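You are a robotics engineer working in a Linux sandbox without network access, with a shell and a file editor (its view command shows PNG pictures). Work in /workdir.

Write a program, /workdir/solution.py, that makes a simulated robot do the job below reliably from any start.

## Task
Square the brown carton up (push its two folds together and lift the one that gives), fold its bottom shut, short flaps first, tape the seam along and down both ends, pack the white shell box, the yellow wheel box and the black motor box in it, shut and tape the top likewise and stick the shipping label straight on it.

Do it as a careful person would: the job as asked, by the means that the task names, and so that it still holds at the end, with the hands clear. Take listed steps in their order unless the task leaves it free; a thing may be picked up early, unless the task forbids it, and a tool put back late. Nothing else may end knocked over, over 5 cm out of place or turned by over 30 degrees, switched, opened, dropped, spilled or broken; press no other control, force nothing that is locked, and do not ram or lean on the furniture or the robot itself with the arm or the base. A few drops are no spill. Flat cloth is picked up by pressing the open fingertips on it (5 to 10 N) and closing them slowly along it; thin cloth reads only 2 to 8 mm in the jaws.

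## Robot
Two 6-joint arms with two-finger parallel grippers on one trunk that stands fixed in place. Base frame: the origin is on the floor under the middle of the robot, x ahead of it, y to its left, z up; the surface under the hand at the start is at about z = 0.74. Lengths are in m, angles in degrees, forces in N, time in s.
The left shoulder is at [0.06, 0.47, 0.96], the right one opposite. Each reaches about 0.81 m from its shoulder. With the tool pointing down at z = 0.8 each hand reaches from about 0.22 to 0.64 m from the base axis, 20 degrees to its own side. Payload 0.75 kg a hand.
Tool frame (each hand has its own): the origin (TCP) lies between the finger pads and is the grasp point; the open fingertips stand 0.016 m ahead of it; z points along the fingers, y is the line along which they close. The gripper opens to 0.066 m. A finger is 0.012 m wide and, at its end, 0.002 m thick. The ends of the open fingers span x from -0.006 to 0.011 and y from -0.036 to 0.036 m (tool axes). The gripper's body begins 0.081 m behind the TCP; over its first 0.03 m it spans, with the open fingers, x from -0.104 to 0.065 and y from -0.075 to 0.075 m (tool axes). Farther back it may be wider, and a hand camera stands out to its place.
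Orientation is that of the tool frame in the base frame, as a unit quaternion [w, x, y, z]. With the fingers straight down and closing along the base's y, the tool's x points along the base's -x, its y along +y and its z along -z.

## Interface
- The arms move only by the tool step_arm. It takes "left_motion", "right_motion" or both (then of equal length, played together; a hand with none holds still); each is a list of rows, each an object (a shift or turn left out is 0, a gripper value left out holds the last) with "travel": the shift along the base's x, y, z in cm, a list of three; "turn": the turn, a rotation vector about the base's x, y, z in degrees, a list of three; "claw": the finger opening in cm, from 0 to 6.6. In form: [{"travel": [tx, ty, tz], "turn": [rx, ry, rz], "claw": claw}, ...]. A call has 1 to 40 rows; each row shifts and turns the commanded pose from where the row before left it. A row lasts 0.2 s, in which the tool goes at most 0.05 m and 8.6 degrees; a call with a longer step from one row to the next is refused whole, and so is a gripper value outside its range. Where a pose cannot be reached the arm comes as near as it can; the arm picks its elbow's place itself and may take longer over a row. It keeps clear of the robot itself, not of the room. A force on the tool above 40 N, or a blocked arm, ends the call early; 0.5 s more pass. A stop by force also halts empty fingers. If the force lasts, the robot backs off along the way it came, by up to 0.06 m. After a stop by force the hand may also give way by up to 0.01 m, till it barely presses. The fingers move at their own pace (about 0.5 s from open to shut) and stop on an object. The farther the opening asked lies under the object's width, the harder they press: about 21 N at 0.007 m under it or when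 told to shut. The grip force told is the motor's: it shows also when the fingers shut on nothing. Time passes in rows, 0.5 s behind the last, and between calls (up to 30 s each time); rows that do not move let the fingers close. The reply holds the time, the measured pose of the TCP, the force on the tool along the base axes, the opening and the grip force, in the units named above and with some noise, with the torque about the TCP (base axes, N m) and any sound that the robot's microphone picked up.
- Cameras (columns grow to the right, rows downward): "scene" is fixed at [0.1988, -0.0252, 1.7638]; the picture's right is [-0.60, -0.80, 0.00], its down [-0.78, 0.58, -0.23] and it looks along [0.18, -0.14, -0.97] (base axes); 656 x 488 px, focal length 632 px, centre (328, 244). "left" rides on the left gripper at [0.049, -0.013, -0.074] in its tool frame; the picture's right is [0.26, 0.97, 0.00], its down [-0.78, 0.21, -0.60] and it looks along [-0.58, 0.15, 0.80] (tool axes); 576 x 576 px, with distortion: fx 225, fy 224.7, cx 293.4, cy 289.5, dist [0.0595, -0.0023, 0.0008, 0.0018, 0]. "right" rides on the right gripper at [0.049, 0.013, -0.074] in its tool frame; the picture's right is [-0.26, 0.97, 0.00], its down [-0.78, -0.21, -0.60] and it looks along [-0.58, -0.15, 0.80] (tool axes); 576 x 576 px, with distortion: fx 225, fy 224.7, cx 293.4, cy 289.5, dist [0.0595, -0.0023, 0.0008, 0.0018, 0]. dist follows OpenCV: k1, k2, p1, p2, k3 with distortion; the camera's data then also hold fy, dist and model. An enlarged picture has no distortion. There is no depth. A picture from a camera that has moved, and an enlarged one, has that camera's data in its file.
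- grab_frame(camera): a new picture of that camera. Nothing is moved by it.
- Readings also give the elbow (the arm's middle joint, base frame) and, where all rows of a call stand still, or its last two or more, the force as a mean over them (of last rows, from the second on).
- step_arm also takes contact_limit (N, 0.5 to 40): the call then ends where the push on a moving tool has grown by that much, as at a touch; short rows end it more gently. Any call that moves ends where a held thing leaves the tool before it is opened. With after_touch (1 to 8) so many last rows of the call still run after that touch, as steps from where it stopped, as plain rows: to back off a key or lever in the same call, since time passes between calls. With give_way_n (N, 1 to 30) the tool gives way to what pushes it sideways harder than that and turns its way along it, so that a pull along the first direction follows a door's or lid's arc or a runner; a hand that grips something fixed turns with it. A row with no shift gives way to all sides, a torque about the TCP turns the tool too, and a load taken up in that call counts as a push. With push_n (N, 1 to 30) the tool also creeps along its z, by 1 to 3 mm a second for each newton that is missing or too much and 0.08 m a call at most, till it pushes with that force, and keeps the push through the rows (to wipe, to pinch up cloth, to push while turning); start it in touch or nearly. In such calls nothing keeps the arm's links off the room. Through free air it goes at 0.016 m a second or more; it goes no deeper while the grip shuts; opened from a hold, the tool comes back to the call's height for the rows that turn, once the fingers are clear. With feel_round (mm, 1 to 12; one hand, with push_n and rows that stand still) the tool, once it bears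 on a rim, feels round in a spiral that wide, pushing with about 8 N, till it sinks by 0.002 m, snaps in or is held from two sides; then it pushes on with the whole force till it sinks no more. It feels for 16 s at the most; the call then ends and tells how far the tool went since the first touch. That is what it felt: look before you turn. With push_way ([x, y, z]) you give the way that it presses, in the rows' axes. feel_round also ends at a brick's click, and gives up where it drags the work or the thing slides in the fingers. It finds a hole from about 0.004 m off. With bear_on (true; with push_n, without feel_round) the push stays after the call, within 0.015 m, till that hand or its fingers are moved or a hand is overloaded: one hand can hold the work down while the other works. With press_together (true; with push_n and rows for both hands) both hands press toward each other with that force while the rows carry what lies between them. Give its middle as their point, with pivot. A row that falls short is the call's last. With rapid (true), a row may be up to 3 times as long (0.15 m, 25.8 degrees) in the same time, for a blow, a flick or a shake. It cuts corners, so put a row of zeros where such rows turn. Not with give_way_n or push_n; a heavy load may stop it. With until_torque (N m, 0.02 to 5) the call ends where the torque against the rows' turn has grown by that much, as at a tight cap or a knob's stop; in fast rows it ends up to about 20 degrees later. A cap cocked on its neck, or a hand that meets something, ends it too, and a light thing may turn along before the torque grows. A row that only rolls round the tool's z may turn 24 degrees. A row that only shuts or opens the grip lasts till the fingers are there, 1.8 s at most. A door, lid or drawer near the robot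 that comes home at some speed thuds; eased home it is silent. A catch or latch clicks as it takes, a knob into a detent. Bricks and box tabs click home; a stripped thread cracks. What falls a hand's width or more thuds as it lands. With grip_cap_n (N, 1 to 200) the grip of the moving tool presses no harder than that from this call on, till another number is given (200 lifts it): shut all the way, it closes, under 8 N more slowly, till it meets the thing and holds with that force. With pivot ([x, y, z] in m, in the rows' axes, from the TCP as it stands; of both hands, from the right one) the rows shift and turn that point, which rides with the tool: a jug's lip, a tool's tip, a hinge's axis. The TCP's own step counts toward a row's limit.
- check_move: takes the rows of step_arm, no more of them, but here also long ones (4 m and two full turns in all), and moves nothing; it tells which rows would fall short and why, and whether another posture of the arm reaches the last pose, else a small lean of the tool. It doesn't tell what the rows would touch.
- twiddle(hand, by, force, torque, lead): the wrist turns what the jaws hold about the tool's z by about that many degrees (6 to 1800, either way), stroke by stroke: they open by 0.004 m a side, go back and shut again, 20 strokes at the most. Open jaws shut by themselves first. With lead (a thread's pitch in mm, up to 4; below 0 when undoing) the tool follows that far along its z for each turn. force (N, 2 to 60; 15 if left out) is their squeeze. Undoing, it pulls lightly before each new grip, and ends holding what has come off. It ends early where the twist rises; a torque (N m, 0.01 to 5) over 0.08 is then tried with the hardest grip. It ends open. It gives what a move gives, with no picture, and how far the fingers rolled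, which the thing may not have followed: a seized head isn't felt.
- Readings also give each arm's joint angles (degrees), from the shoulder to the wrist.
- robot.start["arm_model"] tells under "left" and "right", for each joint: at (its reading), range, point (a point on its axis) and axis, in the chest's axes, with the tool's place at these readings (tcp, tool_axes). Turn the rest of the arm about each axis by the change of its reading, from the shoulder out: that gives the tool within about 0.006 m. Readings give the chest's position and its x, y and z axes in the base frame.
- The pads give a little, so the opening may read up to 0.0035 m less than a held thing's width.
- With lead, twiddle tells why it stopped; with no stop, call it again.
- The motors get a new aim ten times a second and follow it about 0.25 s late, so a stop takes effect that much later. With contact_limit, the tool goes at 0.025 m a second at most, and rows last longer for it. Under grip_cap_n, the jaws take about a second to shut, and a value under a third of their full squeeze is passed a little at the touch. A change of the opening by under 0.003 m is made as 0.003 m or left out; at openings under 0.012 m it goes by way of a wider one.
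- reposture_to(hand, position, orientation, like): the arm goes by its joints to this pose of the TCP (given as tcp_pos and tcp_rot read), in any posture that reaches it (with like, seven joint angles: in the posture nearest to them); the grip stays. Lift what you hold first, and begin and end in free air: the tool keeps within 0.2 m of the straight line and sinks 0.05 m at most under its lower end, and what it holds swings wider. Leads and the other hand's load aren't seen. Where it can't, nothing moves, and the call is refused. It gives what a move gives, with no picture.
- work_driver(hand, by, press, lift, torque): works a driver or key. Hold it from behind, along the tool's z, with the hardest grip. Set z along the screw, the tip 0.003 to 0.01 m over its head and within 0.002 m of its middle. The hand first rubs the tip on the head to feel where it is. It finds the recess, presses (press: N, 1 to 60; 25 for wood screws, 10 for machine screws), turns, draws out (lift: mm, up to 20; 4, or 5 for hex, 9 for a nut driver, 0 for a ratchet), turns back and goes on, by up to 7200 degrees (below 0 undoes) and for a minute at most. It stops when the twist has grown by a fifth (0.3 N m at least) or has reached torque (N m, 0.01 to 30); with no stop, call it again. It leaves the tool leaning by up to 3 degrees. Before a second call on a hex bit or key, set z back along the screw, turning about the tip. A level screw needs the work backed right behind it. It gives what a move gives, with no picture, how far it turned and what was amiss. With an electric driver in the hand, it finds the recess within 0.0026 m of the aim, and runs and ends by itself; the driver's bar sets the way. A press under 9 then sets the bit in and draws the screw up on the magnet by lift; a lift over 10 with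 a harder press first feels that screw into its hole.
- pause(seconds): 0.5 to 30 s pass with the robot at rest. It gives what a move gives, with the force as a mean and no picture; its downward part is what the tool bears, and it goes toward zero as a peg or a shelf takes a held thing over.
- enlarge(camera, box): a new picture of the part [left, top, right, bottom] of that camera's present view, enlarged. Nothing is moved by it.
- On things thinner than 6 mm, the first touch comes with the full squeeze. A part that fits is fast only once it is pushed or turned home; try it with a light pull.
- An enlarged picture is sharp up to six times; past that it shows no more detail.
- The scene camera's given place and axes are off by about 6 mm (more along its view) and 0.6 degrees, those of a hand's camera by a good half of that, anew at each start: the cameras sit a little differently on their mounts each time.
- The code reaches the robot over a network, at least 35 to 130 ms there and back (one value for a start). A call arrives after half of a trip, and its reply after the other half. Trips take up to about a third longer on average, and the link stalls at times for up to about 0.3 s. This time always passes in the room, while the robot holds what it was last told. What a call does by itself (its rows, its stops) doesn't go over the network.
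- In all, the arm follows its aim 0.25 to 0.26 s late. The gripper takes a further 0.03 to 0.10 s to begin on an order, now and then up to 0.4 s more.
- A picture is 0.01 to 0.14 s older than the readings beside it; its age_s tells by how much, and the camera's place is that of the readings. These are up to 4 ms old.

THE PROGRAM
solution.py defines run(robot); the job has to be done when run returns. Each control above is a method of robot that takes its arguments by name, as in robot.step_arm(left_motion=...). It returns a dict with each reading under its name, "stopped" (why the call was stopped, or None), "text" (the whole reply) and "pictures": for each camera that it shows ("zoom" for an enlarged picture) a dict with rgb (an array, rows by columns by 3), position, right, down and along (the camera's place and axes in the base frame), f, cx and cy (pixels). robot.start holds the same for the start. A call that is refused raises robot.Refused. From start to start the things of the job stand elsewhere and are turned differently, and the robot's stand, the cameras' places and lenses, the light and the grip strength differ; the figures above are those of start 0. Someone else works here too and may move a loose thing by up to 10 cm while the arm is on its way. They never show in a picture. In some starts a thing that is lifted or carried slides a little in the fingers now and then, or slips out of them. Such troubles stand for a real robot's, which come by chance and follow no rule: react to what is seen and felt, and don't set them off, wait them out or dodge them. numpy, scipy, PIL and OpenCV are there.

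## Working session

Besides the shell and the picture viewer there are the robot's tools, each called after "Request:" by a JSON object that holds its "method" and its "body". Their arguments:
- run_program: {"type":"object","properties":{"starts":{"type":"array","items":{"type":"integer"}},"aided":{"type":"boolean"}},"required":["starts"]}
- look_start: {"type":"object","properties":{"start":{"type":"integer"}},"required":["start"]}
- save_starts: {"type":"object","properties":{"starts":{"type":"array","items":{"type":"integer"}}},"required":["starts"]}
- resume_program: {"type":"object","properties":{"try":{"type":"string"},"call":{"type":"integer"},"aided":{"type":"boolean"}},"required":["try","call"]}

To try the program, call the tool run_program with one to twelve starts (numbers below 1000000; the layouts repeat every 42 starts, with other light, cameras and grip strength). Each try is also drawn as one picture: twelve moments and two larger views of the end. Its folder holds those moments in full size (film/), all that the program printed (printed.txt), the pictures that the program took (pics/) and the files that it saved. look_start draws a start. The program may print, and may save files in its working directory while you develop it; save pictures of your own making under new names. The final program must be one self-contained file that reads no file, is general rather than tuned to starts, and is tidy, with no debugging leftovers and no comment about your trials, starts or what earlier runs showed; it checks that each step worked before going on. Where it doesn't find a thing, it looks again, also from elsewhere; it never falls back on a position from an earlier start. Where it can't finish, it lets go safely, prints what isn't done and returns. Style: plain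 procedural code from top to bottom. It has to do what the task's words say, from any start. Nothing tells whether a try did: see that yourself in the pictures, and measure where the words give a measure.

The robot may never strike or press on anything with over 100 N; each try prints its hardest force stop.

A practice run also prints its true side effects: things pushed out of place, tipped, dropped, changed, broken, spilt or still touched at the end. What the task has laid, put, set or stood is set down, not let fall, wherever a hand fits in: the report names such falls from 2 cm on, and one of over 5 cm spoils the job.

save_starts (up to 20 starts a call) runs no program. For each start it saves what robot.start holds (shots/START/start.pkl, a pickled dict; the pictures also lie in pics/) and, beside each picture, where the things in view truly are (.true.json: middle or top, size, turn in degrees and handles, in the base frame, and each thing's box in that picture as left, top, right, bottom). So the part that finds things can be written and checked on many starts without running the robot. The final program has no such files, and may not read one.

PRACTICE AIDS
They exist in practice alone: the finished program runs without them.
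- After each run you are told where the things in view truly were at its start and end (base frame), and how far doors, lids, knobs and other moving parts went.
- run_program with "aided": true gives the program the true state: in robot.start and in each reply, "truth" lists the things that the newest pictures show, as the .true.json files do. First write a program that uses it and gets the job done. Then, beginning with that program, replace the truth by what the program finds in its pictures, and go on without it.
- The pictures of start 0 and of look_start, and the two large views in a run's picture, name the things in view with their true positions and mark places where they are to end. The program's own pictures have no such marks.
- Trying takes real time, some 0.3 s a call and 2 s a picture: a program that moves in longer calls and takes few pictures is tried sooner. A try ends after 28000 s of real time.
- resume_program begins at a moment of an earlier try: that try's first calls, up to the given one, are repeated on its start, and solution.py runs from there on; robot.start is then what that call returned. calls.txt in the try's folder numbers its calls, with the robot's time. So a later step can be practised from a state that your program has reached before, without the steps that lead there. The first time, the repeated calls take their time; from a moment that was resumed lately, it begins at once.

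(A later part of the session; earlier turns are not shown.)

```bash
cd /workdir; cat dev/core.py dev/kin.py dev/plan.py
```

```text
import itertools
import math
import re
import numpy as np
import cv2
from scipy import fft
from scipy.spatial.transform import Rotation

HANDS = ("left", "right")
UP = np.array([0.0, 0.0, 1.0])
S = {}  # the robot, its last readings and the poses that it was last told


class Trouble(Exception):
    """A step of the job can't be done."""


def need(result, why):
    if not result:
        raise Trouble(why)
    return result


def unit(v):
    v = np.asarray(v, float)
    return v / np.linalg.norm(v)


def rot(axis, degrees):
    return Rotation.from_rotvec(unit(axis) * math.radians(degrees)).as_matrix()


def rotvec(R):
    return np.degrees(Rotation.from_matrix(R).as_rotvec())


def from_rotvec(v):
    return Rotation.from_rotvec(np.radians(v)).as_matrix()


def tool_axes(z, y):
    """Tool orientation with the fingers along z, closing along y as nearly as may be."""
    z = unit(z)
    y = unit(np.asarray(y, float) - z * np.dot(y, z))
    return np.column_stack([np.cross(y, z), y, z])


def heading(degrees):
    return np.array([math.cos(math.radians(degrees)), math.sin(math.radians(degrees)), 0.0])


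def bearing(v):
    return math.degrees(math.atan2(v[1], v[0]))


def slant(toward, tilt, roll=0.0):
    """Tool orientation that points down, tilted toward a bearing; unrolled, the fingers close level."""
    return rot(UP, toward) @ rot([0, 1, 0], 180 - tilt) @ rot(UP, roll)


DOWN = tool_axes([0, 0, -1], [0, 1, 0])


def note(reply):
    if "left_tcp_pos" in reply:
        S["last"] = reply
    S["heard"].update(re.findall(r"\w+", "".join(re.findall(r"heard:.*", reply.get("text", "")))))
    return reply


def read_pose(hand):
    w, x, y, z = S["last"][hand + "_tcp_rot"]
    return np.array(S["last"][hand + "_tcp_pos"]), Rotation.from_quat([x, y, z, w]).as_matrix()


def pose(hand):
    """The true pose of a tool: the reading, corrected for the errors of the joints' zeros."""
    (p, R), (q, Q) = arm_pose(hand, joints(hand)), arm_pose(hand, joints(hand) + S["errors"][hand][6:])
    position, axes = read_pose(hand)
    return q + Q @ R.T @ (position - p), Q @ R.T @ axes


def force(hand):
    return np.array(S["last"][hand + "_ft_force"])


def opening(hand):
    return S["last"][hand + "_opening"]


def joints(hand):
    return np.delete(S["last"][hand + "_joint angles"], 2)


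def begin(robot):
    S.clear()
    S["robot"], S["heard"] = robot, set()
    note(robot.start)
    S["errors"] = {"left": np.zeros(12), "right": np.zeros(12), "scene": np.zeros(6)}
    S["aim"] = {h: pose(h) for h in HANDS}
    S["told"] = {h: read_pose(h) for h in HANDS}
    S["rub"] = {h: np.zeros(6) for h in HANDS}
    S["trim"] = {h: np.zeros(3) for h in HANDS}
    S["bent"] = {h: None for h in HANDS}
    S["gripping"] = {h: False for h in HANDS}


def between(start, end, share):
    return start[0] + (end[0] - start[0]) * share, from_rotvec(rotvec(end[1] @ start[1].T) * share) @ start[1]


def flipped(hand):
    """Whether the wrist is bent upward."""
    return joints(hand)[4] < 0


def command_for(hand, p, R, flip=None):
    """The pose to ask for, so that the arm gets to the wanted one in spite of its friction and sag."""
    p = within_reach(hand, p + S["trim"][hand], R, 0.598)
    q = solve_arm(hand, p, R, flipped(hand) if flip is None else flip)
    if q is None:
        return p, R
    if S["bent"][hand] is not None:
        step = (q - S["bent"][hand] + 180) % 360 - 180
        S["rub"][hand] = np.clip(S["rub"][hand] + step / 0.1, -1, 1)
    S["bent"][hand] = q
    upper, fore = math.cos(math.radians(90 - UPPER_BEND - q[1])), math.cos(math.radians(90 - q[1] - q[2]))
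    ahead = R[:, 2] @ heading(q[0] if hand == "right" else -q[0])
    sag = np.array([0, 1.2 * upper + 0.85 * fore + 0.2 * ahead, 0.35 * fore, 0, 0.1 * ahead, 0])
    return arm_pose(hand, q - S["errors"][hand][6:] + FRICTION * S["rub"][hand] - sag)


def follow(ways, speed=0.16, spin=36.0, claw=None, **options):
    """Leads the hands through lists of poses (with an opening, if it is to change); tells why it ended early."""
    hands = list(ways)
    told = {h: [S["told"][h]] for h in hands}
    widths = {h: {0: claw[h]} if h in (claw or {}) else {} for h in hands}
    at, arrivals = {h: S["aim"][h] for h in hands}, [0]
    for places in zip(*ways.values()):
        ends = {h: (np.asarray(place[0], float), place[1]) for h, place in zip(hands, places)}
        for h, place in zip(hands, places):
            widths[h].update({arrivals[-1]: place[2]} if len(place) > 2 else {})
        n = max(steps(at[h], ends[h], 0.2 * speed, 0.2 * spin) for h in hands)
        for i in range(1, n + 1):
            goal = {h: command_for(h, *between(at[h], ends[h], i / n)) for h in hands}
            parts = max(steps(told[h][-1], goal[h], 0.049, 8.5) for h in hands)
            for h in hands:
                told[h] += [between(told[h][-1], goal[h], j / parts) for j in range(1, parts + 1)]
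        at = ends
        arrivals.append(len(told[hands[0]]) - 1)
    rows = {h: [{"travel": [float(v) for v in (q - p) * 100], "turn": [float(v) for v in rotvec(Q @ R.T)]}
                for (p, R), (q, Q) in zip(told[h], told[h][1:])] for h in hands}
    for h in hands:
        for k, width in widths[h].items():
            rows[h][k]["claw"] = float(width) * 100
            S["gripping"][h] = False
    for first in range(0, arrivals[-1], 40):
        reply = note(S["robot"].step_arm(**{h + "_motion": rows[h][first:first + 40] for h in hands}, **options))
        if reply["stopped"] or "out of reach" in reply["text"]:
            recover(hands)
            brushed = re.search(r"row (\d+) .(\w+) hand.*left the tool", reply["text"])
            if brushed and not S["gripping"][brushed[2]]:  # a flap that passes between open fingers counts as held and lost
                left = max(1, sum(arrival >= first + int(brushed[1]) for arrival in arrivals[1:]))
                return follow({h: ways[h][-left:] for h in hands}, speed, spin, **options)
            untrim(*hands)
            return reply["stopped"] or "out of reach"
    for h in hands:
        S["aim"][h], S["told"][h] = at[h], told[h][-1]
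    return None


def steps(start, end, length, angle):
    return max(1, math.ceil(np.linalg.norm(end[0] - start[0]) / length - 1e-6),
               math.ceil(np.linalg.norm(rotvec(end[1] @ start[1].T)) / angle - 1e-6))


def go(hand, p=None, R=None, claw=None, **options):
    p = S["aim"][hand][0] if p is None else p
    R = S["aim"][hand][1] if R is None else R
    return follow({hand: [(p, R)]}, claw=None if claw is None else {hand: claw}, **options)


def shift(hand, by, **options):
    return go(hand, S["aim"][hand][0] + np.asarray(by, float), **options)


def grip(hand, width, **options):
    S["gripping"][hand] = width == 0
    note(S["robot"].step_arm(**{hand + "_motion": [{"claw": width * 100}, {}, {}, {}]}, **options))
    return opening(hand)


def raw_view(camera, box=None):
    """A new picture, or an enlarged part of one, with the camera's place as it is told."""
    if box is None:
        pic = note(S["robot"].grab_frame(camera=camera))["pictures"][camera]
    else:
        pic = note(S["robot"].enlarge(camera=camera, box=[int(v) for v in box]))["pictures"]["zoom"]
    pic = {key: np.array(value) if isinstance(value, list) else value for key, value in pic.items()}
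    return {"camera": camera, "pic": pic, "joints": None if camera == "scene" else joints(camera)}


def corrected(view):
    position, turn = camera_error(view, S["errors"])
    return {**view["pic"], "position": position, **{k: turn @ view["pic"][k] for k in ("right", "down", "along")}}


def picture(camera, box=None):
    return corrected(raw_view(camera, box))


def project(pic, points):
    d = np.asarray(points, float) - pic["position"]
    depth = np.maximum(d @ pic["along"], 1e-3)
    x, y = d @ pic["right"] / depth, d @ pic["down"] / depth
    if "dist" in pic:
        k1, k2, p1, p2, k3 = pic["dist"]
        r2 = np.minimum(x * x + y * y, 8.0)
        s = 1 + r2 * (k1 + r2 * (k2 + r2 * k3))
        x, y = (x * s + 2 * p1 * x * y + p2 * (r2 + 2 * x * x), y * s + p1 * (r2 + 2 * y * y) + 2 * p2 * x * y)
    return np.stack([pic["cx"] + pic["f"] * x, pic["cy"] + pic.get("fy", pic["f"]) * y], -1)


def rays(pic, pixels):
    pixels = np.asarray(pixels, float)
    u = (pixels[..., 0] - pic["cx"]) / pic["f"]
    v = (pixels[..., 1] - pic["cy"]) / pic.get("fy", pic["f"])
    x, y = u, v
    if "dist" in pic:
        k1, k2, p1, p2, k3 = pic["dist"]
        for _ in range(12):
            r2 = x * x + y * y
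            s = 1 + r2 * (k1 + r2 * (k2 + r2 * k3))
            x, y = ((u - 2 * p1 * x * y - p2 * (r2 + 2 * x * x)) / s, (v - p1 * (r2 + 2 * y * y) - 2 * p2 * x * y) / s)
    return x[..., None] * pic["right"] + y[..., None] * pic["down"] + pic["along"]


def on_level(pic, pixels, z):
    d = rays(pic, pixels)
    return pic["position"] + d * ((z - pic["position"][2]) / d[..., 2])[..., None]


def miss(hand):
    """How far the hand stands from where it is wanted."""
    return pose(hand)[0] - S["aim"][hand][0]


def settle(*hands, tolerance=0.0015, tries=2):
    """In free air: trims the commands till the hands really stand where they are wanted."""
    for _ in range(tries):
        off = [h for h in hands if np.linalg.norm(miss(h)) > tolerance]
        for h in off:
            S["trim"][h] = np.clip(S["trim"][h] - 0.9 * miss(h), -0.025, 0.025)
        if not off or follow({h: [S["aim"][h]] for h in off}):
            return


def reach(hand, p, R=None, **options):
    stopped = go(hand, p, R, **options)
    if not stopped:
        settle(hand)
    return stopped


def claws(**widths):
    rows = {h + "_motion": [{"claw": w * 100}, {}, {}] for h, w in widths.items()}
    note(S["robot"].step_arm(**rows))


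def swing_way(hand, start, end, parts=8):
    """A straight way between two poses on which the wrist turns the way round that its joints allow."""
    q0, q1 = [solve_arm(hand, within_reach(hand, p, R, 0.6), R) for p, R in (start, end)]
    way = [(start[0] + (end[0] - start[0]) * s, arm_pose(hand, q0 + (q1 - q0) * s)[1]) for s in np.arange(1, parts) / parts]
    return [(within_reach(hand, p, R), R) for p, R in way] + [end]


def swing(goals, **options):
    """Takes the hands through free air to these poses."""
    claw = {h: goal[2] for h, goal in goals.items() if len(goal) > 2}
    stopped = follow({h: swing_way(h, S["aim"][h], goal[:2]) for h, goal in goals.items()}, claw=claw, **options)
    if not stopped:
        settle(*goals)
    return stopped


def lead(ways, gain=0.8, **options):
    """Like follow, against a load: after each pose the commands are trimmed by what the hands fell short."""
    for places in zip(*ways.values()):
        stopped = follow({h: [place] for h, place in zip(ways, places)}, **options)
        if stopped:
            return stopped
        for h in ways:
            S["trim"][h] = np.clip(S["trim"][h] - gain * miss(h), -0.035, 0.035)
    return None


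def untrim(*hands):
    for h in hands:
        S["trim"][h] = np.zeros(3)


def send(hand, told, flip):
    """Has an arm go by its joints to a commanded pose."""
    x, y, z, w = Rotation.from_matrix(told[1]).as_quat()
    like = solve_arm(hand, *told, flip)
    note(S["robot"].reposture_to(hand=hand, position=[float(v) for v in told[0]], orientation=[float(v) for v in (w, x, y, z)],
                                 like=[float(v) for v in np.insert(joints(hand) if like is None else like, 2, 0.0)]))
    S["told"][hand] = told


def recover(moving):
    """A stop sets both hands' commands to where the hands happen to be; this makes them known again.

    A hand that was moving stays where it is, and one that held the work takes up its push again.
    """
    for hand in sorted(HANDS, key=lambda hand: hand in moving):
        if hand in moving:
            S["aim"][hand] = p, R = pose(hand)
            S["told"][hand] = command_for(hand, p - S["trim"][hand], R)
        try:
            send(hand, S["told"][hand], flipped(hand))
        except S["robot"].Refused:
            S["told"][hand] = read_pose(hand)


def reposture(hand, p, R):
    untrim(hand)
    send(hand, command_for(hand, p, R, False), False)
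    S["aim"][hand] = p, R


def pause(seconds):
    note(S["robot"].pause(seconds=seconds))


SHOULDER = {"left": np.array([0.06, 0.47, 0.96]), "right": np.array([0.06, -0.47, 0.96])}
UPPER_ARM, UPPER_BEND, FOREARM, HAND_LENGTH = 0.3059, 11.15, 0.3, 0.1997
FRICTION = np.array([0.18, 0.8, 0.45, 0.21, 0.28, 0.2])  # degrees by which each joint trails its command
YIELD = np.array([0.25, 0.22, 0.3, 1.3, 0.55, 5.5])  # degrees by which each joint gives per N m
RANGES = np.array([[-175, 175], [-104, 70], [2, 178], [-175, 175], [-105, 126], [-175, 175]], float)


def solve_arm(hand, p, R, flip=False):
    """The six joint angles for a tool pose, or None where the wrist is out of reach."""
    side = 1 if hand == "right" else -1
    d = np.asarray(p) - HAND_LENGTH * R[:, 2] - SHOULDER[hand]
    span = np.linalg.norm(d)
    if not 0.05 < span < UPPER_ARM + FOREARM - 1e-4:
        return None
    pan = math.degrees(math.atan2(d[1], d[0]))
    rise = math.degrees(math.asin(d[2] / span))
    upper = rise + math.degrees(math.acos((UPPER_ARM ** 2 + span ** 2 - FOREARM ** 2) / (2 * UPPER_ARM * span)))
    fore = rise - math.degrees(math.acos((FOREARM ** 2 + span ** 2 - UPPER_ARM ** 2) / (2 * FOREARM * span)))
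    lean = 90 - UPPER_BEND - upper
    M = (rot(UP, pan) @ rot([0, 1, 0], -fore)).T @ R
    bend = math.degrees(math.acos(np.clip(M[0, 2], -1, 1)))
    roll = math.degrees(math.atan2(M[1, 2], -M[2, 2]))
    if flip:
        bend, roll = -bend, roll - math.copysign(180, roll)
    N = (rot([1, 0, 0], roll) @ rot([0, 1, 0], bend)).T @ M
    twist = math.degrees(math.atan2(N[2, 1], N[1, 1]))
    return np.array([side * pan, lean, 90 - fore - lean, side * roll, bend, side * twist])


def within_reach(hand, p, R, span=0.585):
    """The place, drawn in toward the shoulder where it would stretch the arm too far."""
    wrist = p - HAND_LENGTH * R[:, 2] - SHOULDER[hand]
    return p - unit(wrist) * max(0.0, np.linalg.norm(wrist) - span)


def arm_pose(hand, q):
    side = 1 if hand == "right" else -1
    pan = side * q[0]
    upper, fore = math.radians(90 - UPPER_BEND - q[1]), math.radians(90 - q[1] - q[2])
    out = UPPER_ARM * math.cos(upper) + FOREARM * math.cos(fore)
    up = UPPER_ARM * math.sin(upper) + FOREARM * math.sin(fore)
    R = (rot(UP, pan) @ rot([0, 1, 0], -math.degrees(fore)) @ rot([1, 0, 0], side * q[3]) @ rot([0, 1, 0], q[4])
         @ rot([1, 0, 0], side * q[5]) @ rot([0, 1, 0], 90))
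    return SHOULDER[hand] + out * heading(pan) + up * UP + HAND_LENGTH * R[:, 2], R


def exerting(hand, p, R, *loads):
    """The pose to aim at, so that the soft arm stands at this one while it exerts forces at points (tool axes)."""
    q = solve_arm(hand, p, R, flipped(hand))
    if q is None:
        return p, R
    torques = np.zeros(6)
    for joint, step in enumerate(np.eye(6) * 0.01):
        moved, turned = arm_pose(hand, q + step)
        torques[joint] = sum(push @ (moved - p + (turned - R) @ point) for push, point in loads) / math.radians(0.01)
    return arm_pose(hand, q + YIELD * torques)


PLATFORM = {"centre": np.array([-0.02, 0.0, 0.803]), "axes": np.eye(3), "size": np.array([0.4, 1.2, 0.06])}
TABLE = 0.74
REST = {"left": (np.array([0.3, 0.42, 1.1]), slant(0, 10)), "right": (np.array([0.3, -0.42, 1.1]), slant(0, 10))}


def sin(degrees):
    return math.sin(math.radians(degrees))


def cos(degrees):
    return math.cos(math.radians(degrees))


def across(v):
    return np.cross(UP, v)


def level(point, z):
    return np.array([point[0], point[1], z])


def solid(centre, axes, size):
    return {"centre": np.asarray(centre, float), "axes": axes, "size": np.asarray(size, float)}


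def block(xs, ys, zs):
    return np.array([[x, y, z] for z in zs for y in ys for x in xs])


def hand_bodies(width):
    """The gripper's parts, each as eight corners in the tool's axes."""
    bodies = [block((-0.018, 0.018), (-0.077, 0.077), (-0.097, -0.072)),
              block((0.046, 0.072), (-0.026, 0.026), (-0.088, -0.064)),
              block((-0.105, -0.03), (-0.023, 0.023), (-0.15, -0.102)),
              block((-0.035, 0.03), (-0.04, 0.04), (-0.24, -0.097))]
    for side in (1, -1):
        tip, knuckle, root = [block((-half, half), (side * width / 2, side * (width / 2 + thick)), [z]) for half, thick, z
                              in ((0.007, 0.002, 0.016), (0.027, 0.024, -0.044), (0.027, 0.024, -0.072))]
        bodies += [np.vstack([tip, knuckle]), np.vstack([knuckle, root])]
    return bodies


def filled(corners, n=5):
    """Points all through a body of eight corners."""
    ends = np.stack([np.linspace(1, 0, n), np.linspace(0, 1, n)], 1)
    return np.einsum("ia,jb,kc,abcx->ijkx", ends, ends, ends, corners.reshape(2, 2, 2, 3)).reshape(-1, 3)


def distance_to(thing, points):
    outside = np.abs((points - thing["centre"]) @ thing["axes"]) - thing["size"] / 2
    return np.linalg.norm(np.maximum(outside, 0), axis=-1) + np.minimum(outside.max(-1), 0)


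def room(place, things, table=True):
    """The least gap between a hand, at a pose and opening, and these things."""
    p, R, width = place
    points = p + np.vstack([filled(body) for body in hand_bodies(width)]) @ R.T
    return min(points[:, 2].min() - TABLE if table else 1, *(distance_to(thing, points).min() for thing in [PLATFORM, *things]))


def ease(hand, p, R):
    """How well an arm can take a pose: 1 with room to spare, under 0 not at all."""
    q = solve_arm(hand, p, R)
    if q is None:
        return -1.0
    span = np.linalg.norm(p - HAND_LENGTH * R[:, 2] - SHOULDER[hand])
    return min(1.0, (0.595 - span) / 0.04, (min((q - RANGES[:, 0]).min(), (RANGES[:, 1] - q).min()) - 5) / 15,
               (q[4] - 12) / 15)


def others(*names):
    return [thing for name, thing in S["things"].items() if name not in names]


def travel(goals, height=1.0):
    """Takes the hands up, over whatever stands on the table, and down to these poses."""
    def above(hand, p, R, *_):
        return within_reach(hand, level(p, max(p[2], height)), R), R

    rises = {hand: above(hand, *S["aim"][hand]) for hand in goals}
    untrim(*goals)
    claw = {hand: goal[2] for hand, goal in goals.items() if len(goal) > 2}
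    ways = {hand: [rises[hand]] + swing_way(hand, rises[hand], above(hand, *goal)) + [goal[:2]] for hand, goal in goals.items()}
    stopped = follow(ways, claw=claw, speed=0.22, spin=42)
    if not stopped:
        settle(*goals)
    return stopped


def rest(*hands):
    away = {hand: REST[hand] for hand in hands if np.linalg.norm(S["aim"][hand][0] - REST[hand][0]) > 0.01}
    if away:
        travel(away)
```

```bash
cd /workdir; cat dev/close.py dev/cal.py dev/look.py dev/fit.py
```

```text
LENGTH, WIDTH = 0.1118, 0.0768  # from the carton's middle to its end walls and to its side walls


def fingertip(tip, R, side, width):
    """The tool pose that puts the tip of the finger on the given side at a point."""
    outward = R[:, 1] * np.sign(R[:, 1] @ side)
    return np.asarray(tip) - 0.016 * R[:, 2] - (width / 2 + 0.001) * outward, R, width


def leaning(out, tilt, camera):
    """Fingers one behind the other along out, the hand leaning outward, its camera on the given side."""
    z = -out * math.sin(math.radians(tilt)) - UP * math.cos(math.radians(tilt))
    R = tool_axes(z, out)
    return R if R[:, 0] @ camera > 0 else tool_axes(z, -out)


def flap_way(hinge, out, R, width, angles, radius=0.058, lead=0.006):
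    """Poses in which the outer finger's pad folds a flap in by these angles."""
    way = []
    for angle in angles:
        s, c = math.sin(math.radians(angle)), math.cos(math.radians(angle))
        depth = lead * np.clip(angle / 25, 0, 1) - 0.002
        way.append(fingertip(hinge + radius * (UP * c - out * s) - depth * (UP * s + out * c), R, out, width))
    return way


def lifted(place, by):
    return (place[0] + by, *place[1:])


def crease_short_flaps(rim, seam):
    """Folds both short flaps in at once, so that their pushes cancel; they spring back halfway. Tells whether that went through."""
    out = {"left": -seam, "right": seam}
    R = {hand: leaning(out[hand], tilt, -across(out[hand])) for hand, tilt in (("left", 36), ("right", 20))}

    def way(hand, *angles):
        return flap_way(rim + LENGTH * out[hand] + 0.01 * across(out[hand]) - 0.004 * UP, out[hand], R[hand], 0.04, angles)

    travel({hand: lifted(way(hand, -14)[0], 0.035 * UP) for hand in HANDS}, rim[2] + 0.13)
    if follow({hand: way(hand, -14, 0, 15, 30, 45, 60, 75, 90, 100) for hand in HANDS}, speed=0.08):
        follow({hand: [lifted(way(hand, 0)[0], 0.035 * UP)] for hand in HANDS})
        return False
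    settle(*HANDS)
    untrim(*HANDS)
    follow({hand: [lifted(place, 0.004 * UP) for place in way(hand, 80, 60, 45)]
            + [lifted(way(hand, 45)[0], 0.05 * UP + 0.02 * out[hand])] for hand in HANDS})
    return True


def straddling(hand, rim, seam, angle, gap, aside, roll, width=0.066):
    """One fingertip on this hand's short flap, at that flap's angle; the other outside a long flap."""
    inward = seam if hand == "left" else -seam
    radius = np.interp(angle, [65, 90], [0.036, 0.024])
    reach, height = radius * sin(angle) - gap * cos(angle), radius * cos(angle) + gap * sin(angle)
    tip = rim + (reach - LENGTH) * inward + aside * across(inward) + height * UP
    return fingertip(tip, slant(bearing(inward), 50, roll), -UP, width)


def back_out(rim, seam, *hands):
    """Unrolls the hands that straddle the long flaps, which frees their fingers, and lifts them."""
    stages = (90, 0.005, 0.025, 30), (65, 0.005, 0.028, 17), (50, 0.03, 0.037, 15), (50, 0.06, 0.037, 15)
    untrim(*hands)
    follow({hand: [straddling(hand, rim, seam, *stage) for stage in stages] for hand in hands}, speed=0.08)


def catch_short_flaps(rim, seam):
    """Holds the short flaps down and rolls the hands, so that their other fingers bring the long flaps in over them.

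    Tells whether that went through; where a flap jams, the hands back out.
    """
    def ways(*stages):
        return {hand: [straddling(hand, rim, seam, *stage) for stage in stages] for hand in HANDS}

    swing({hand: lifted(way[0], 0.03 * UP) for hand, way in ways((50, 0.06, 0.044, 15)).items()})
    follow(ways((50, 0.03, 0.043, 15), (50, 0.008, 0.028, 15), (65, 0, 0.027, 17)), speed=0.1)
    down = (80, 0.002, 0.027, 19), (90, 0.002, 0.027, 23), (90, 0.002, 0.025, 30), (90, 0.002, 0.024, 38)
    rolls = (0.001, 48), (0, 58), (-0.002, 68), (-0.004, 77), (-0.006, 84), (-0.008, 85, 0.058), (-0.009, 85, 0.053)
    jammed = (lead(ways(*down), gain=0.8 * UP, speed=0.08)
              or lead(ways(*[(90, gap, 0.024, *roll) for gap, *roll in rolls]), gain=0.4, speed=0.05, spin=25))
    if jammed:
        back_out(rim, seam, *HANDS)
    return not jammed


def draw_out(hand, rim, seam):
    inward = seam if hand == "left" else -seam
    place = straddling(hand, rim, seam, 90, 0.007, 0.022, 68)
    untrim(hand)
    if hand == "right":
        S["trim"]["left"] = S["trim"]["left"] * [0.2, 0.2, 1] - 0.004 * UP
        follow({"right": [place], "left": [S["aim"]["left"]]})
    away = fingertip(rim - 0.128 * inward + 0.022 * across(inward) + 0.1 * UP, slant(bearing(inward), 25, 68), -UP, 0.066)
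    follow({hand: [place, lifted(place, 0.03 * UP - 0.055 * inward), away]}, speed=0.1)


def fold_long_flap(hand, rim, seam):
    """Folds the long flap on this hand's side down, and goes on pressing it."""
    out = across(seam) if hand == "left" else -across(seam)
    R, shifted, width, sink = {"left": (slant(bearing(seam) - 50, 42), -0.03, 0.066, 0.04),
                               "right": (slant(bearing(seam) + 130, 38), 0.0, 0.004, 0.015)}[hand]

    def at(angle, gap=0.0):
        tip = (rim + shifted * seam + WIDTH * out + 0.002 * UP + 0.056 * (UP * cos(angle) - out * sin(angle))
               + (gap + 0.002) * (out * cos(angle) + UP * sin(angle)))
        return fingertip(tip, R, out, width)

    swing({hand: lifted(at(20, 0.025), 0.05 * UP)})
    follow({hand: [at(20, 0.02), at(20, 0.005)]})
    stopped = lead({hand: [at(angle) for angle in (30, 45, 60, 75, 90)]}, speed=0.06, gain=0.6)
    S["trim"][hand] = -sink * UP
    return stopped or follow({hand: [at(90)]})


def finger_outlines(hand):
    """Corner points of both fingers, as they stand now, and of their rail."""
    p, R = pose(hand)
    outlines = []
    for side in (1, -1):
        corners = [[x * half, side * (opening(hand) / 2 + out), 0.018 - back] for x in (1, -1)
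                   for back, half, outs in ((0, 0.009, (-0.002, 0.004)), (0.06, 0.029, (-0.002, 0.026)),
                                            (0.085, 0.029, (-0.002, 0.026))) for out in outs]
        outlines.append(p + np.array(corners) @ R.T)
    return outlines + [p + block((-0.02, 0.02), (-0.08, 0.08), (-0.07, -0.066)) @ R.T]


def free_of(pic, outlines):
    """Mask of the pixels that none of these convex bodies hides."""
    mask = np.full(pic["rgb"].shape[:2], 255, np.uint8)
    for corners in outlines:
        shares = np.linspace(0, 1, 9)[:, None, None, None]
        points = (corners[:, None] * shares + corners[None] * (1 - shares)).reshape(-1, 3)
        offset = points - pic["position"]
        points = points[offset @ pic["along"] > 0.3 * np.linalg.norm(offset, axis=1)]
        if len(points) > 2:
            cv2.fillConvexPoly(mask, cv2.convexHull(np.round(project(pic, points)).astype(np.int32)), 0)
    return mask


def landmarks(pic, mask):
    """Unit rays to the picture's corner-like spots, and their descriptions."""
    height, width = mask.shape
    axes = np.array([pic["right"], pic["down"], pic["along"]])
    border = rays(pic, [[0, pic["cy"]], [width, pic["cy"]], [pic["cx"], 0], [pic["cx"], height]]) @ axes.T
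    border = 1.08 * border[:, :2] / (np.linalg.norm(border, axis=1) + 1)[:, None]
    step = 1 / (3.2 * pic["f"])

    def directions(u, v):
        return np.stack([2 * u, 2 * v, 1 - u * u - v * v], -1) / (1 + u * u + v * v)[..., None] @ axes

    grid = np.meshgrid(np.arange(border[0, 0], border[1, 0], step), np.arange(border[2, 1], border[3, 1], step))
    source = (project(pic, pic["position"] + directions(*grid)) - 0.5).astype(np.float32)
    grey = cv2.remap(cv2.cvtColor(pic["rgb"], cv2.COLOR_RGB2GRAY), source, None, cv2.INTER_CUBIC,
                     borderMode=cv2.BORDER_REPLICATE)
    allowed = cv2.erode(cv2.remap(mask, source, None, cv2.INTER_NEAREST), np.ones((11, 11), np.uint8))
    spots, descriptions = cv2.SIFT_create(1500, contrastThreshold=0.015, enable_precise_upscale=True) \
        .detectAndCompute(grey, allowed)
    if len(spots) < 2:
        return np.zeros((0, 3)), np.zeros((0, 128), np.float32)
    at = np.array([spot.pt for spot in spots]) * step + [border[0, 0], border[2, 1]]
    return directions(at[:, 0], at[:, 1]), np.sqrt(descriptions / descriptions.sum(1, keepdims=True))


def ray_gap(a, b, base):
    """The angle by which two rays, from places that lie base apart, miss each other."""
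    across = np.sum(np.cross(base, a) ** 2 + np.cross(base, b) ** 2, axis=-1)
    return np.degrees(np.sum(np.cross(a, b) * base, axis=-1) / np.sqrt(across + 1e-12))


def pair_up(views):
    """Landmarks that two views share: the views' numbers and both rays."""
    pairs = []
    for i, one in enumerate(views):
        for j, two in enumerate(views[:i]):
            base = two["pic"]["position"] - one["pic"]["position"]
            if np.linalg.norm(base) < 0.03 or min(len(one["rays"]), len(two["rays"])) < 2:
                continue
            distance = np.sqrt(np.maximum(2 - 2 * one["looks"] @ two["looks"].T, 0))
            best = distance.argmin(1)
            nearest = np.partition(distance, 1, axis=1)
            a, b = one["rays"], two["rays"][best]
            keep = (nearest[:, 0] < 0.8 * nearest[:, 1]) & (distance.argmin(0)[best] == np.arange(len(best)))
            keep &= (np.abs(ray_gap(a, b, base)) < 10) & ((a - b) @ unit(base) > -0.15)
            pairs += [(i, j, *both) for both in zip(a[keep], b[keep])]
    return [np.array(column) for column in zip(*pairs)]


def camera_error(view, errors):
    """The true place of a view's camera, and the turn from its told axes to the true ones."""
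    position, mount = view["pic"]["position"], errors[view["camera"]]
    if view["camera"] == "scene":
        return position + mount[:3], from_rotvec(mount[3:6])
    (p, R), (q, Q) = arm_pose(view["camera"], view["joints"]), arm_pose(view["camera"], view["joints"] + mount[6:])
    return q + Q @ (R.T @ (position - p) + mount[:3]), Q @ from_rotvec(mount[3:6]) @ R.T


def fit_errors(views):
    """How far the joints' zeros and the cameras' mounts are off, from landmarks seen in several views."""
    first, second, a, b = pair_up(views)
    mount, arm = [0.002] * 3 + [0.25] * 3, [2.0, 1.5, 1.5, 3.0, 3.0, 3.0]
    spread = np.array((mount + arm) * 2 + [0.006] * 3 + [0.5] * 3 + ([0.0005] * 3 + [0.08] * 3) * len(views))

    def errors(x):
        return dict(zip(HANDS + ("scene",), np.split((x * spread)[:30], [12, 24])))

    def cameras(x):
        found = [camera_error(view, errors(x)) for view in views]
        own = (x * spread)[30:].reshape(-1, 6)
        return np.array([c[0] for c in found]) + own[:, :3], from_rotvec(own[:, 3:]) @ np.array([c[1] for c in found])

    def gaps(x):
        places, turns = cameras(x)
        return ray_gap(np.einsum("nij,nj->ni", turns[first], a), np.einsum("nij,nj->ni", turns[second], b),
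                       places[second] - places[first])

    x = np.zeros(len(spread))
    for tolerance in (4, 3, 2, 1.4, 1, 0.7, 0.5, 0.35, 0.25, 0.18, 0.15, 0.15, 0.15):
        free = 30 if tolerance > 0.3 else len(x)
        gap = gaps(x)
        slopes = np.column_stack([(gaps(x + 1e-3 * e) - gap) / 1e-3 for e in np.eye(len(x))[:free]])
        weight = 1 / (1 + (gap / tolerance) ** 2) ** 2 / tolerance ** 2
        firmness = slopes.T @ (slopes * weight[:, None]) + np.eye(free)
        x[:free] -= np.linalg.solve(firmness, slopes.T @ (weight * gap) + x[:free])
    return errors(x)


LOOKOUTS = [(0.33, -0.20, 1.05, 30, 10, 0), (0.30, -0.16, 1.15, 5, 40, -35), (0.40, -0.15, 1.0, 30, 35, 40),
            (0.44, -0.30, 0.98, 70, 50, 10), (0.30, -0.36, 1.02, 20, 30, -60), (0.40, -0.2, 1.05, 100, 10, 60),
            (0.47, -0.2, 1.2, 40, 45, 0), (0.25, -0.25, 0.98, -10, 20, -30), (0.28, -0.5, 1.12, 0, 10, 0)]


def calibrate():
    """Looks at the table from many sides, and learns from that how far the arms' readings are off."""
    views = []
    for x, y, z, toward, tilt, roll in LOOKOUTS:
        goals = {"right": (np.array([x, y, z]), slant(toward, tilt, roll)),
                 "left": (np.array([x, -y, z]), slant(-toward, tilt, -roll))}
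        follow({hand: swing_way(hand, S["aim"][hand], goal) for hand, goal in goals.items()}, speed=0.22, spin=42)
        for hand in HANDS:
            views.append(raw_view(hand))
            views[-1]["mask"] = free_of(views[-1]["pic"], finger_outlines(hand))
    pics = len(views)
    views.append(raw_view("scene"))
    middle = project(views[-1]["pic"], [0.42, 0, TABLE])
    corner = np.clip(middle - [164, 122], 0, [328, 244])
    views.append(raw_view("scene", [*corner, *(corner + [328, 244])]))
    for view in views:
        view["rays"], view["looks"] = landmarks(view["pic"], view.setdefault("mask", free_of(view["pic"], [])))
    S["errors"] = fit_errors(views)
    for hand in HANDS:
        S["aim"][hand], S["bent"][hand] = pose(hand), None
    return [{**corrected(view), "mask": view["mask"]} for view in views[:pics]]


CAMERA = np.array([0.049, 0.0, -0.074])  # in the tool's axes


def viewpoint(hand, target, side, distance, slope):
    """A pose from which the hand's camera sees a point clear of the fingers, from about that bearing."""
    def pose_from(turn, flatter):
        R = slant(side + turn + 180, slope + flatter - 12)
        return target + distance * (sin(slope + flatter) * heading(side + turn) + cos(slope + flatter) * UP) - R @ CAMERA, R, 0.066

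    def worth(choice):
        return min(0.6, ease(hand, *pose_from(*choice)[:2])) - abs(choice[0]) / 200 - choice[1] / 80

    return pose_from(*max(itertools.product(range(-180, 180, 10), (0, 8, 16, 24)), key=worth))


def sight(camera):
    """A new picture, with a mask of what the robot doesn't hide in it."""
    pic = picture(camera)
    return {**pic, "mask": free_of(pic, robot_outlines(camera))}


def robot_outlines(camera):
    outlines = [] if camera == "scene" else finger_outlines(camera)
    for hand in set(HANDS) - {camera}:
        p, R = pose(hand)
        outlines += [p + (1.1 * body - 0.1 * body.mean(0)) @ R.T for body in hand_bodies(opening(hand))]
        knots = [p - HAND_LENGTH * R[:, 2], np.array(S["last"][hand + "_elbow"]), SHOULDER[hand]]
        cube = block(*[(-0.045, 0.045)] * 3)
        outlines += [np.vstack([one + cube, two + cube]) for one, two in zip(knots, knots[1:])]
    return outlines


def look(target, distance, slope=42, height=1.05, **sides):
    """Pictures of a point, taken by these hands from these bearings."""
    travel({hand: viewpoint(hand, target, side, distance, slope) for hand, side in sides.items()}, height)
    return [sight(hand) for hand in sides]


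TURNS = 12  # directions in which edges are told apart
CUBE_EDGES = np.array([(i, i | bit) for i in range(8) for bit in (1, 2, 4) if not i & bit])
PLAIN = 51  # of 255: what a place without an edge scores on the whole
DICE = np.random.default_rng(0)


def corners(thing):
    return thing["centre"] + block(*[(-half, half) for half in thing["size"] / 2]) @ thing["axes"].T


def wired(solids, behind=()):
    """A shape: the edges of these solids, and the bodies that may hide them."""
    bodies = np.array([corners(thing) for thing in solids])
    return bodies[:, CUBE_EDGES].reshape(-1, 2, 3), np.array([*bodies, *behind])


def hidden(eye, points, bodies):
    sides = bodies[:, [1, 2, 4]] - bodies[:, :1]
    inverse, margin = np.linalg.inv(sides), 0.0004 / np.linalg.norm(sides, axis=2)
    start = np.einsum("ni,nij->nj", eye - bodies[:, 0], inverse)
    way = np.float32(inverse.transpose(2, 0, 1)) @ np.float32(points - eye).T + 1e-9
    one, two = [np.float32(face - start).T[..., None] / way for face in (margin, 1 - margin)]
    enter, leave = np.minimum(one, two).max(0), np.maximum(one, two).min(0)
    return ((enter < np.minimum(leave, 1)) & (leave > 0)).any(0)


def edge_map(pic, blur):
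    """How much each pixel looks like a straight edge: one map for each direction, one below the other."""
    if "edges" not in pic:
        light = np.log(pic["rgb"].astype(np.float32) + 15) @ np.complex64([0.3 + 0.8j, 0.5 + 0.4j, 0.2 - 1.2j])
        waves = fft.fft2(np.pad(light, 12, "edge"))
        v, u = np.meshgrid(*[np.float32(2 * np.pi * fft.fftfreq(n)) for n in waves.shape], indexing="ij", sparse=True)
        slopes = []
        for angle in np.arange(TURNS) * 180 / TURNS:
            along, aside = u * cos(angle) + v * sin(angle), v * cos(angle) - u * sin(angle)
            kernel = aside * np.exp(-0.5 * np.minimum((3.2 * along) ** 2 + (0.85 * aside) ** 2, 30))
            slopes.append(np.abs(fft.ifft2(waves * kernel))[12:-12, 12:-12])
        around = np.sqrt(cv2.GaussianBlur(sum(slope ** 2 for slope in slopes) / TURNS, (0, 0), 2.5) + 0.004 ** 2)
        free = cv2.erode(pic["mask"], np.ones((5, 5), np.uint8)) > 0
        pic["edges"] = np.vstack([np.uint8(np.where(free, np.minimum(85 * slope / around, 255), PLAIN)) for slope in slopes])
    return cv2.GaussianBlur(pic["edges"], (0, 0), blur) if blur else pic["edges"]


def traced(shape, x, spread, pic):
    """Pixels along the shape's visible edges, how they move with its numbers, and where their direction's map begins."""
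    edges, bodies = shape(x)
    lengths = np.linalg.norm(np.diff(project(pic, edges), axis=1)[:, 0], axis=1)
    counts = np.where(np.linalg.norm(edges[:, 1] - edges[:, 0], axis=1) > 0.00355, np.minimum(lengths / 5 + 1, 60), 0).astype(int)
    which = np.repeat(np.arange(len(edges)), counts)
    share = ((np.arange(len(which)) - (np.cumsum(counts) - counts)[which] + 0.5) / counts[which])[:, None]

    def points(edges, onward=0.0):
        return edges[which, 0] + (share + onward) * (edges[which, 1] - edges[which, 0])

    pixels, (height, width) = project(pic, points(edges)), pic["mask"].shape
    seen = ((pixels > 2) & (pixels < [width - 2, height - 2])).all(1)
    seen[seen] = pic["mask"][tuple(pixels[seen, ::-1].astype(int).T)] > 0
    seen[seen] = ~hidden(pic["position"], points(edges)[seen], bodies)
    which, share, pixels = which[seen], share[seen], pixels[seen]
    slopes = np.zeros((len(spread), *pixels.shape))
    for k, step in enumerate(np.diag(spread)):
        slopes[k] = (project(pic, points(shape(x + 0.1 * step)[0])) - pixels) / 0.1
    du, dv = (project(pic, points(edges, 0.01)) - pixels).T
    return pixels - 0.5, slopes, np.round(np.arctan2(dv, du) / np.pi * TURNS) % TURNS * height


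def agreement(trace, edges, steps):
    """For each step in the shape's numbers: how much of an edge there is at the traced pixels in all."""
    pixels, slopes, first_row = trace
    if not len(pixels):
        return np.zeros(len(steps))
    u, v = [np.float32(pixels[:, k]) + np.float32(steps) @ np.float32(slopes[..., k]) for k in (0, 1)]
    v = np.float32(first_row) + np.clip(v, 0, len(edges) // TURNS - 1)
    found = cv2.remap(edges, u, v, cv2.INTER_LINEAR, borderValue=PLAIN)
    return (found.sum(1, dtype=float) - PLAIN * len(pixels)) / 255


def fit(shape, guess, spread, pics):
    """The numbers, near the guess, with which a shape's edges match the pictures best; and how well they do, up to 1."""
    guess, spread = np.array(guess, float), np.array(spread, float)
    x = guess
    for scale, blur in ((1, 2.5), (0.4, 1.2), (0.15, 0)):
        traces, maps = [traced(shape, x, spread, pic) for pic in pics], [edge_map(pic, blur) for pic in pics]
        count = sum(len(trace[0]) for trace in traces) + 20

        def worth(steps):
            found = sum(agreement(trace, edges, steps) for trace, edges in zip(traces, maps))
            return found / count - 0.002 * np.sum((steps + (x - guess) / spread) ** 2, axis=1)

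        steps = DICE.normal(size=(1500 if scale == 1 else 200, len(x))) * scale
        steps[0] = 0
        for shrink in 0.6 ** np.arange(1, 9):
            best = steps[np.argsort(-worth(steps))[:20]]
            mixed = DICE.choice(best[:8], 200) + 0.6 * (DICE.choice(best, 200) - DICE.choice(best, 200))
            jumps = DICE.normal(size=mixed.shape) * scale * np.where(DICE.random(mixed.shape) < 0.7 / len(x), 1, 0.2 * shrink)
            steps = np.vstack([best, mixed + jumps])
        quality, x = worth(best[:1])[0], x + best[0] * spread
    return x, quality


def plan_view(pics, centre, span):
    """The pictures laid over each other, as seen from far above; what lies at the centre's height is sharp."""
    size = np.round(np.array(span) / 0.001).astype(int)
    plan = {"position": centre + 100 * UP, "right": heading(0), "down": heading(-90), "along": -UP, "f": 100 / 0.002,
            "cx": size[0] / 2, "cy": size[1] / 2}
    points = on_level(plan, np.stack(np.meshgrid(*map(np.arange, size)), -1) + 0.5, centre[2])
    total, weights = 0, 0.001
    for pic in pics:
        pixels, offset = np.float32(project(pic, points) - 0.5), pic["position"] - points
        free = cv2.erode(cv2.remap(pic["mask"], pixels, None, cv2.INTER_NEAREST), np.ones((9, 9), np.uint8))
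        weight = cv2.blur(free, (9, 9)) * np.sqrt(pic["f"]) * np.maximum(offset[..., 2], 0) ** 2 / np.linalg.norm(offset, axis=-1) ** 3
        total, weights = total + weight[..., None] * cv2.remap(pic["rgb"], pixels, None, cv2.INTER_LINEAR), weights + weight
    return {**plan, "rgb": total / weights[..., None], "mask": np.uint8(weights > 500)}


def candidates(shape, centre, span, yaws, pics):
    """The likeliest places and bearings of a shape within this span of the centre."""
    points = shape([*centre, 0])[0].reshape(-1, 3)
    margin = np.linalg.norm((points - centre)[:, :2], axis=1).max()
    plan = plan_view(pics, level(centre, points[:, 2].max() - 0.002), np.add(span, margin))
    steps = np.array(list(itertools.product(*[np.arange(-half, half, 0.004) for half in span])))
    edges, scores = edge_map(plan, 1.2), []
    for yaw in yaws:
        pixels, slopes, rows = traced(lambda xy: shape([*xy, centre[2], yaw]), centre[:2], [1, 1], plan)
        lengthwise = rows == round(-yaw / 180 * TURNS) % TURNS * len(plan["mask"])
        means = [np.concatenate([agreement((pixels[part], slopes[:, part], rows[part]), edges, some)
                                 for some in np.array_split(steps, 12)]) / (part.sum() + 1) for part in (lengthwise, ~lengthwise)]
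        scores.append(np.minimum(*means) + 0.25 * sum(means))
    scores = np.array(scores)
    best, found = scores.max(0), []
    for _ in range(5):
        k = best.argmax()
        found.append([*(centre[:2] + steps[k]), centre[2], yaws[scores[:, k].argmax()]])
        best[np.linalg.norm(steps - steps[k], axis=1) < 0.015] = -1
    return found
```

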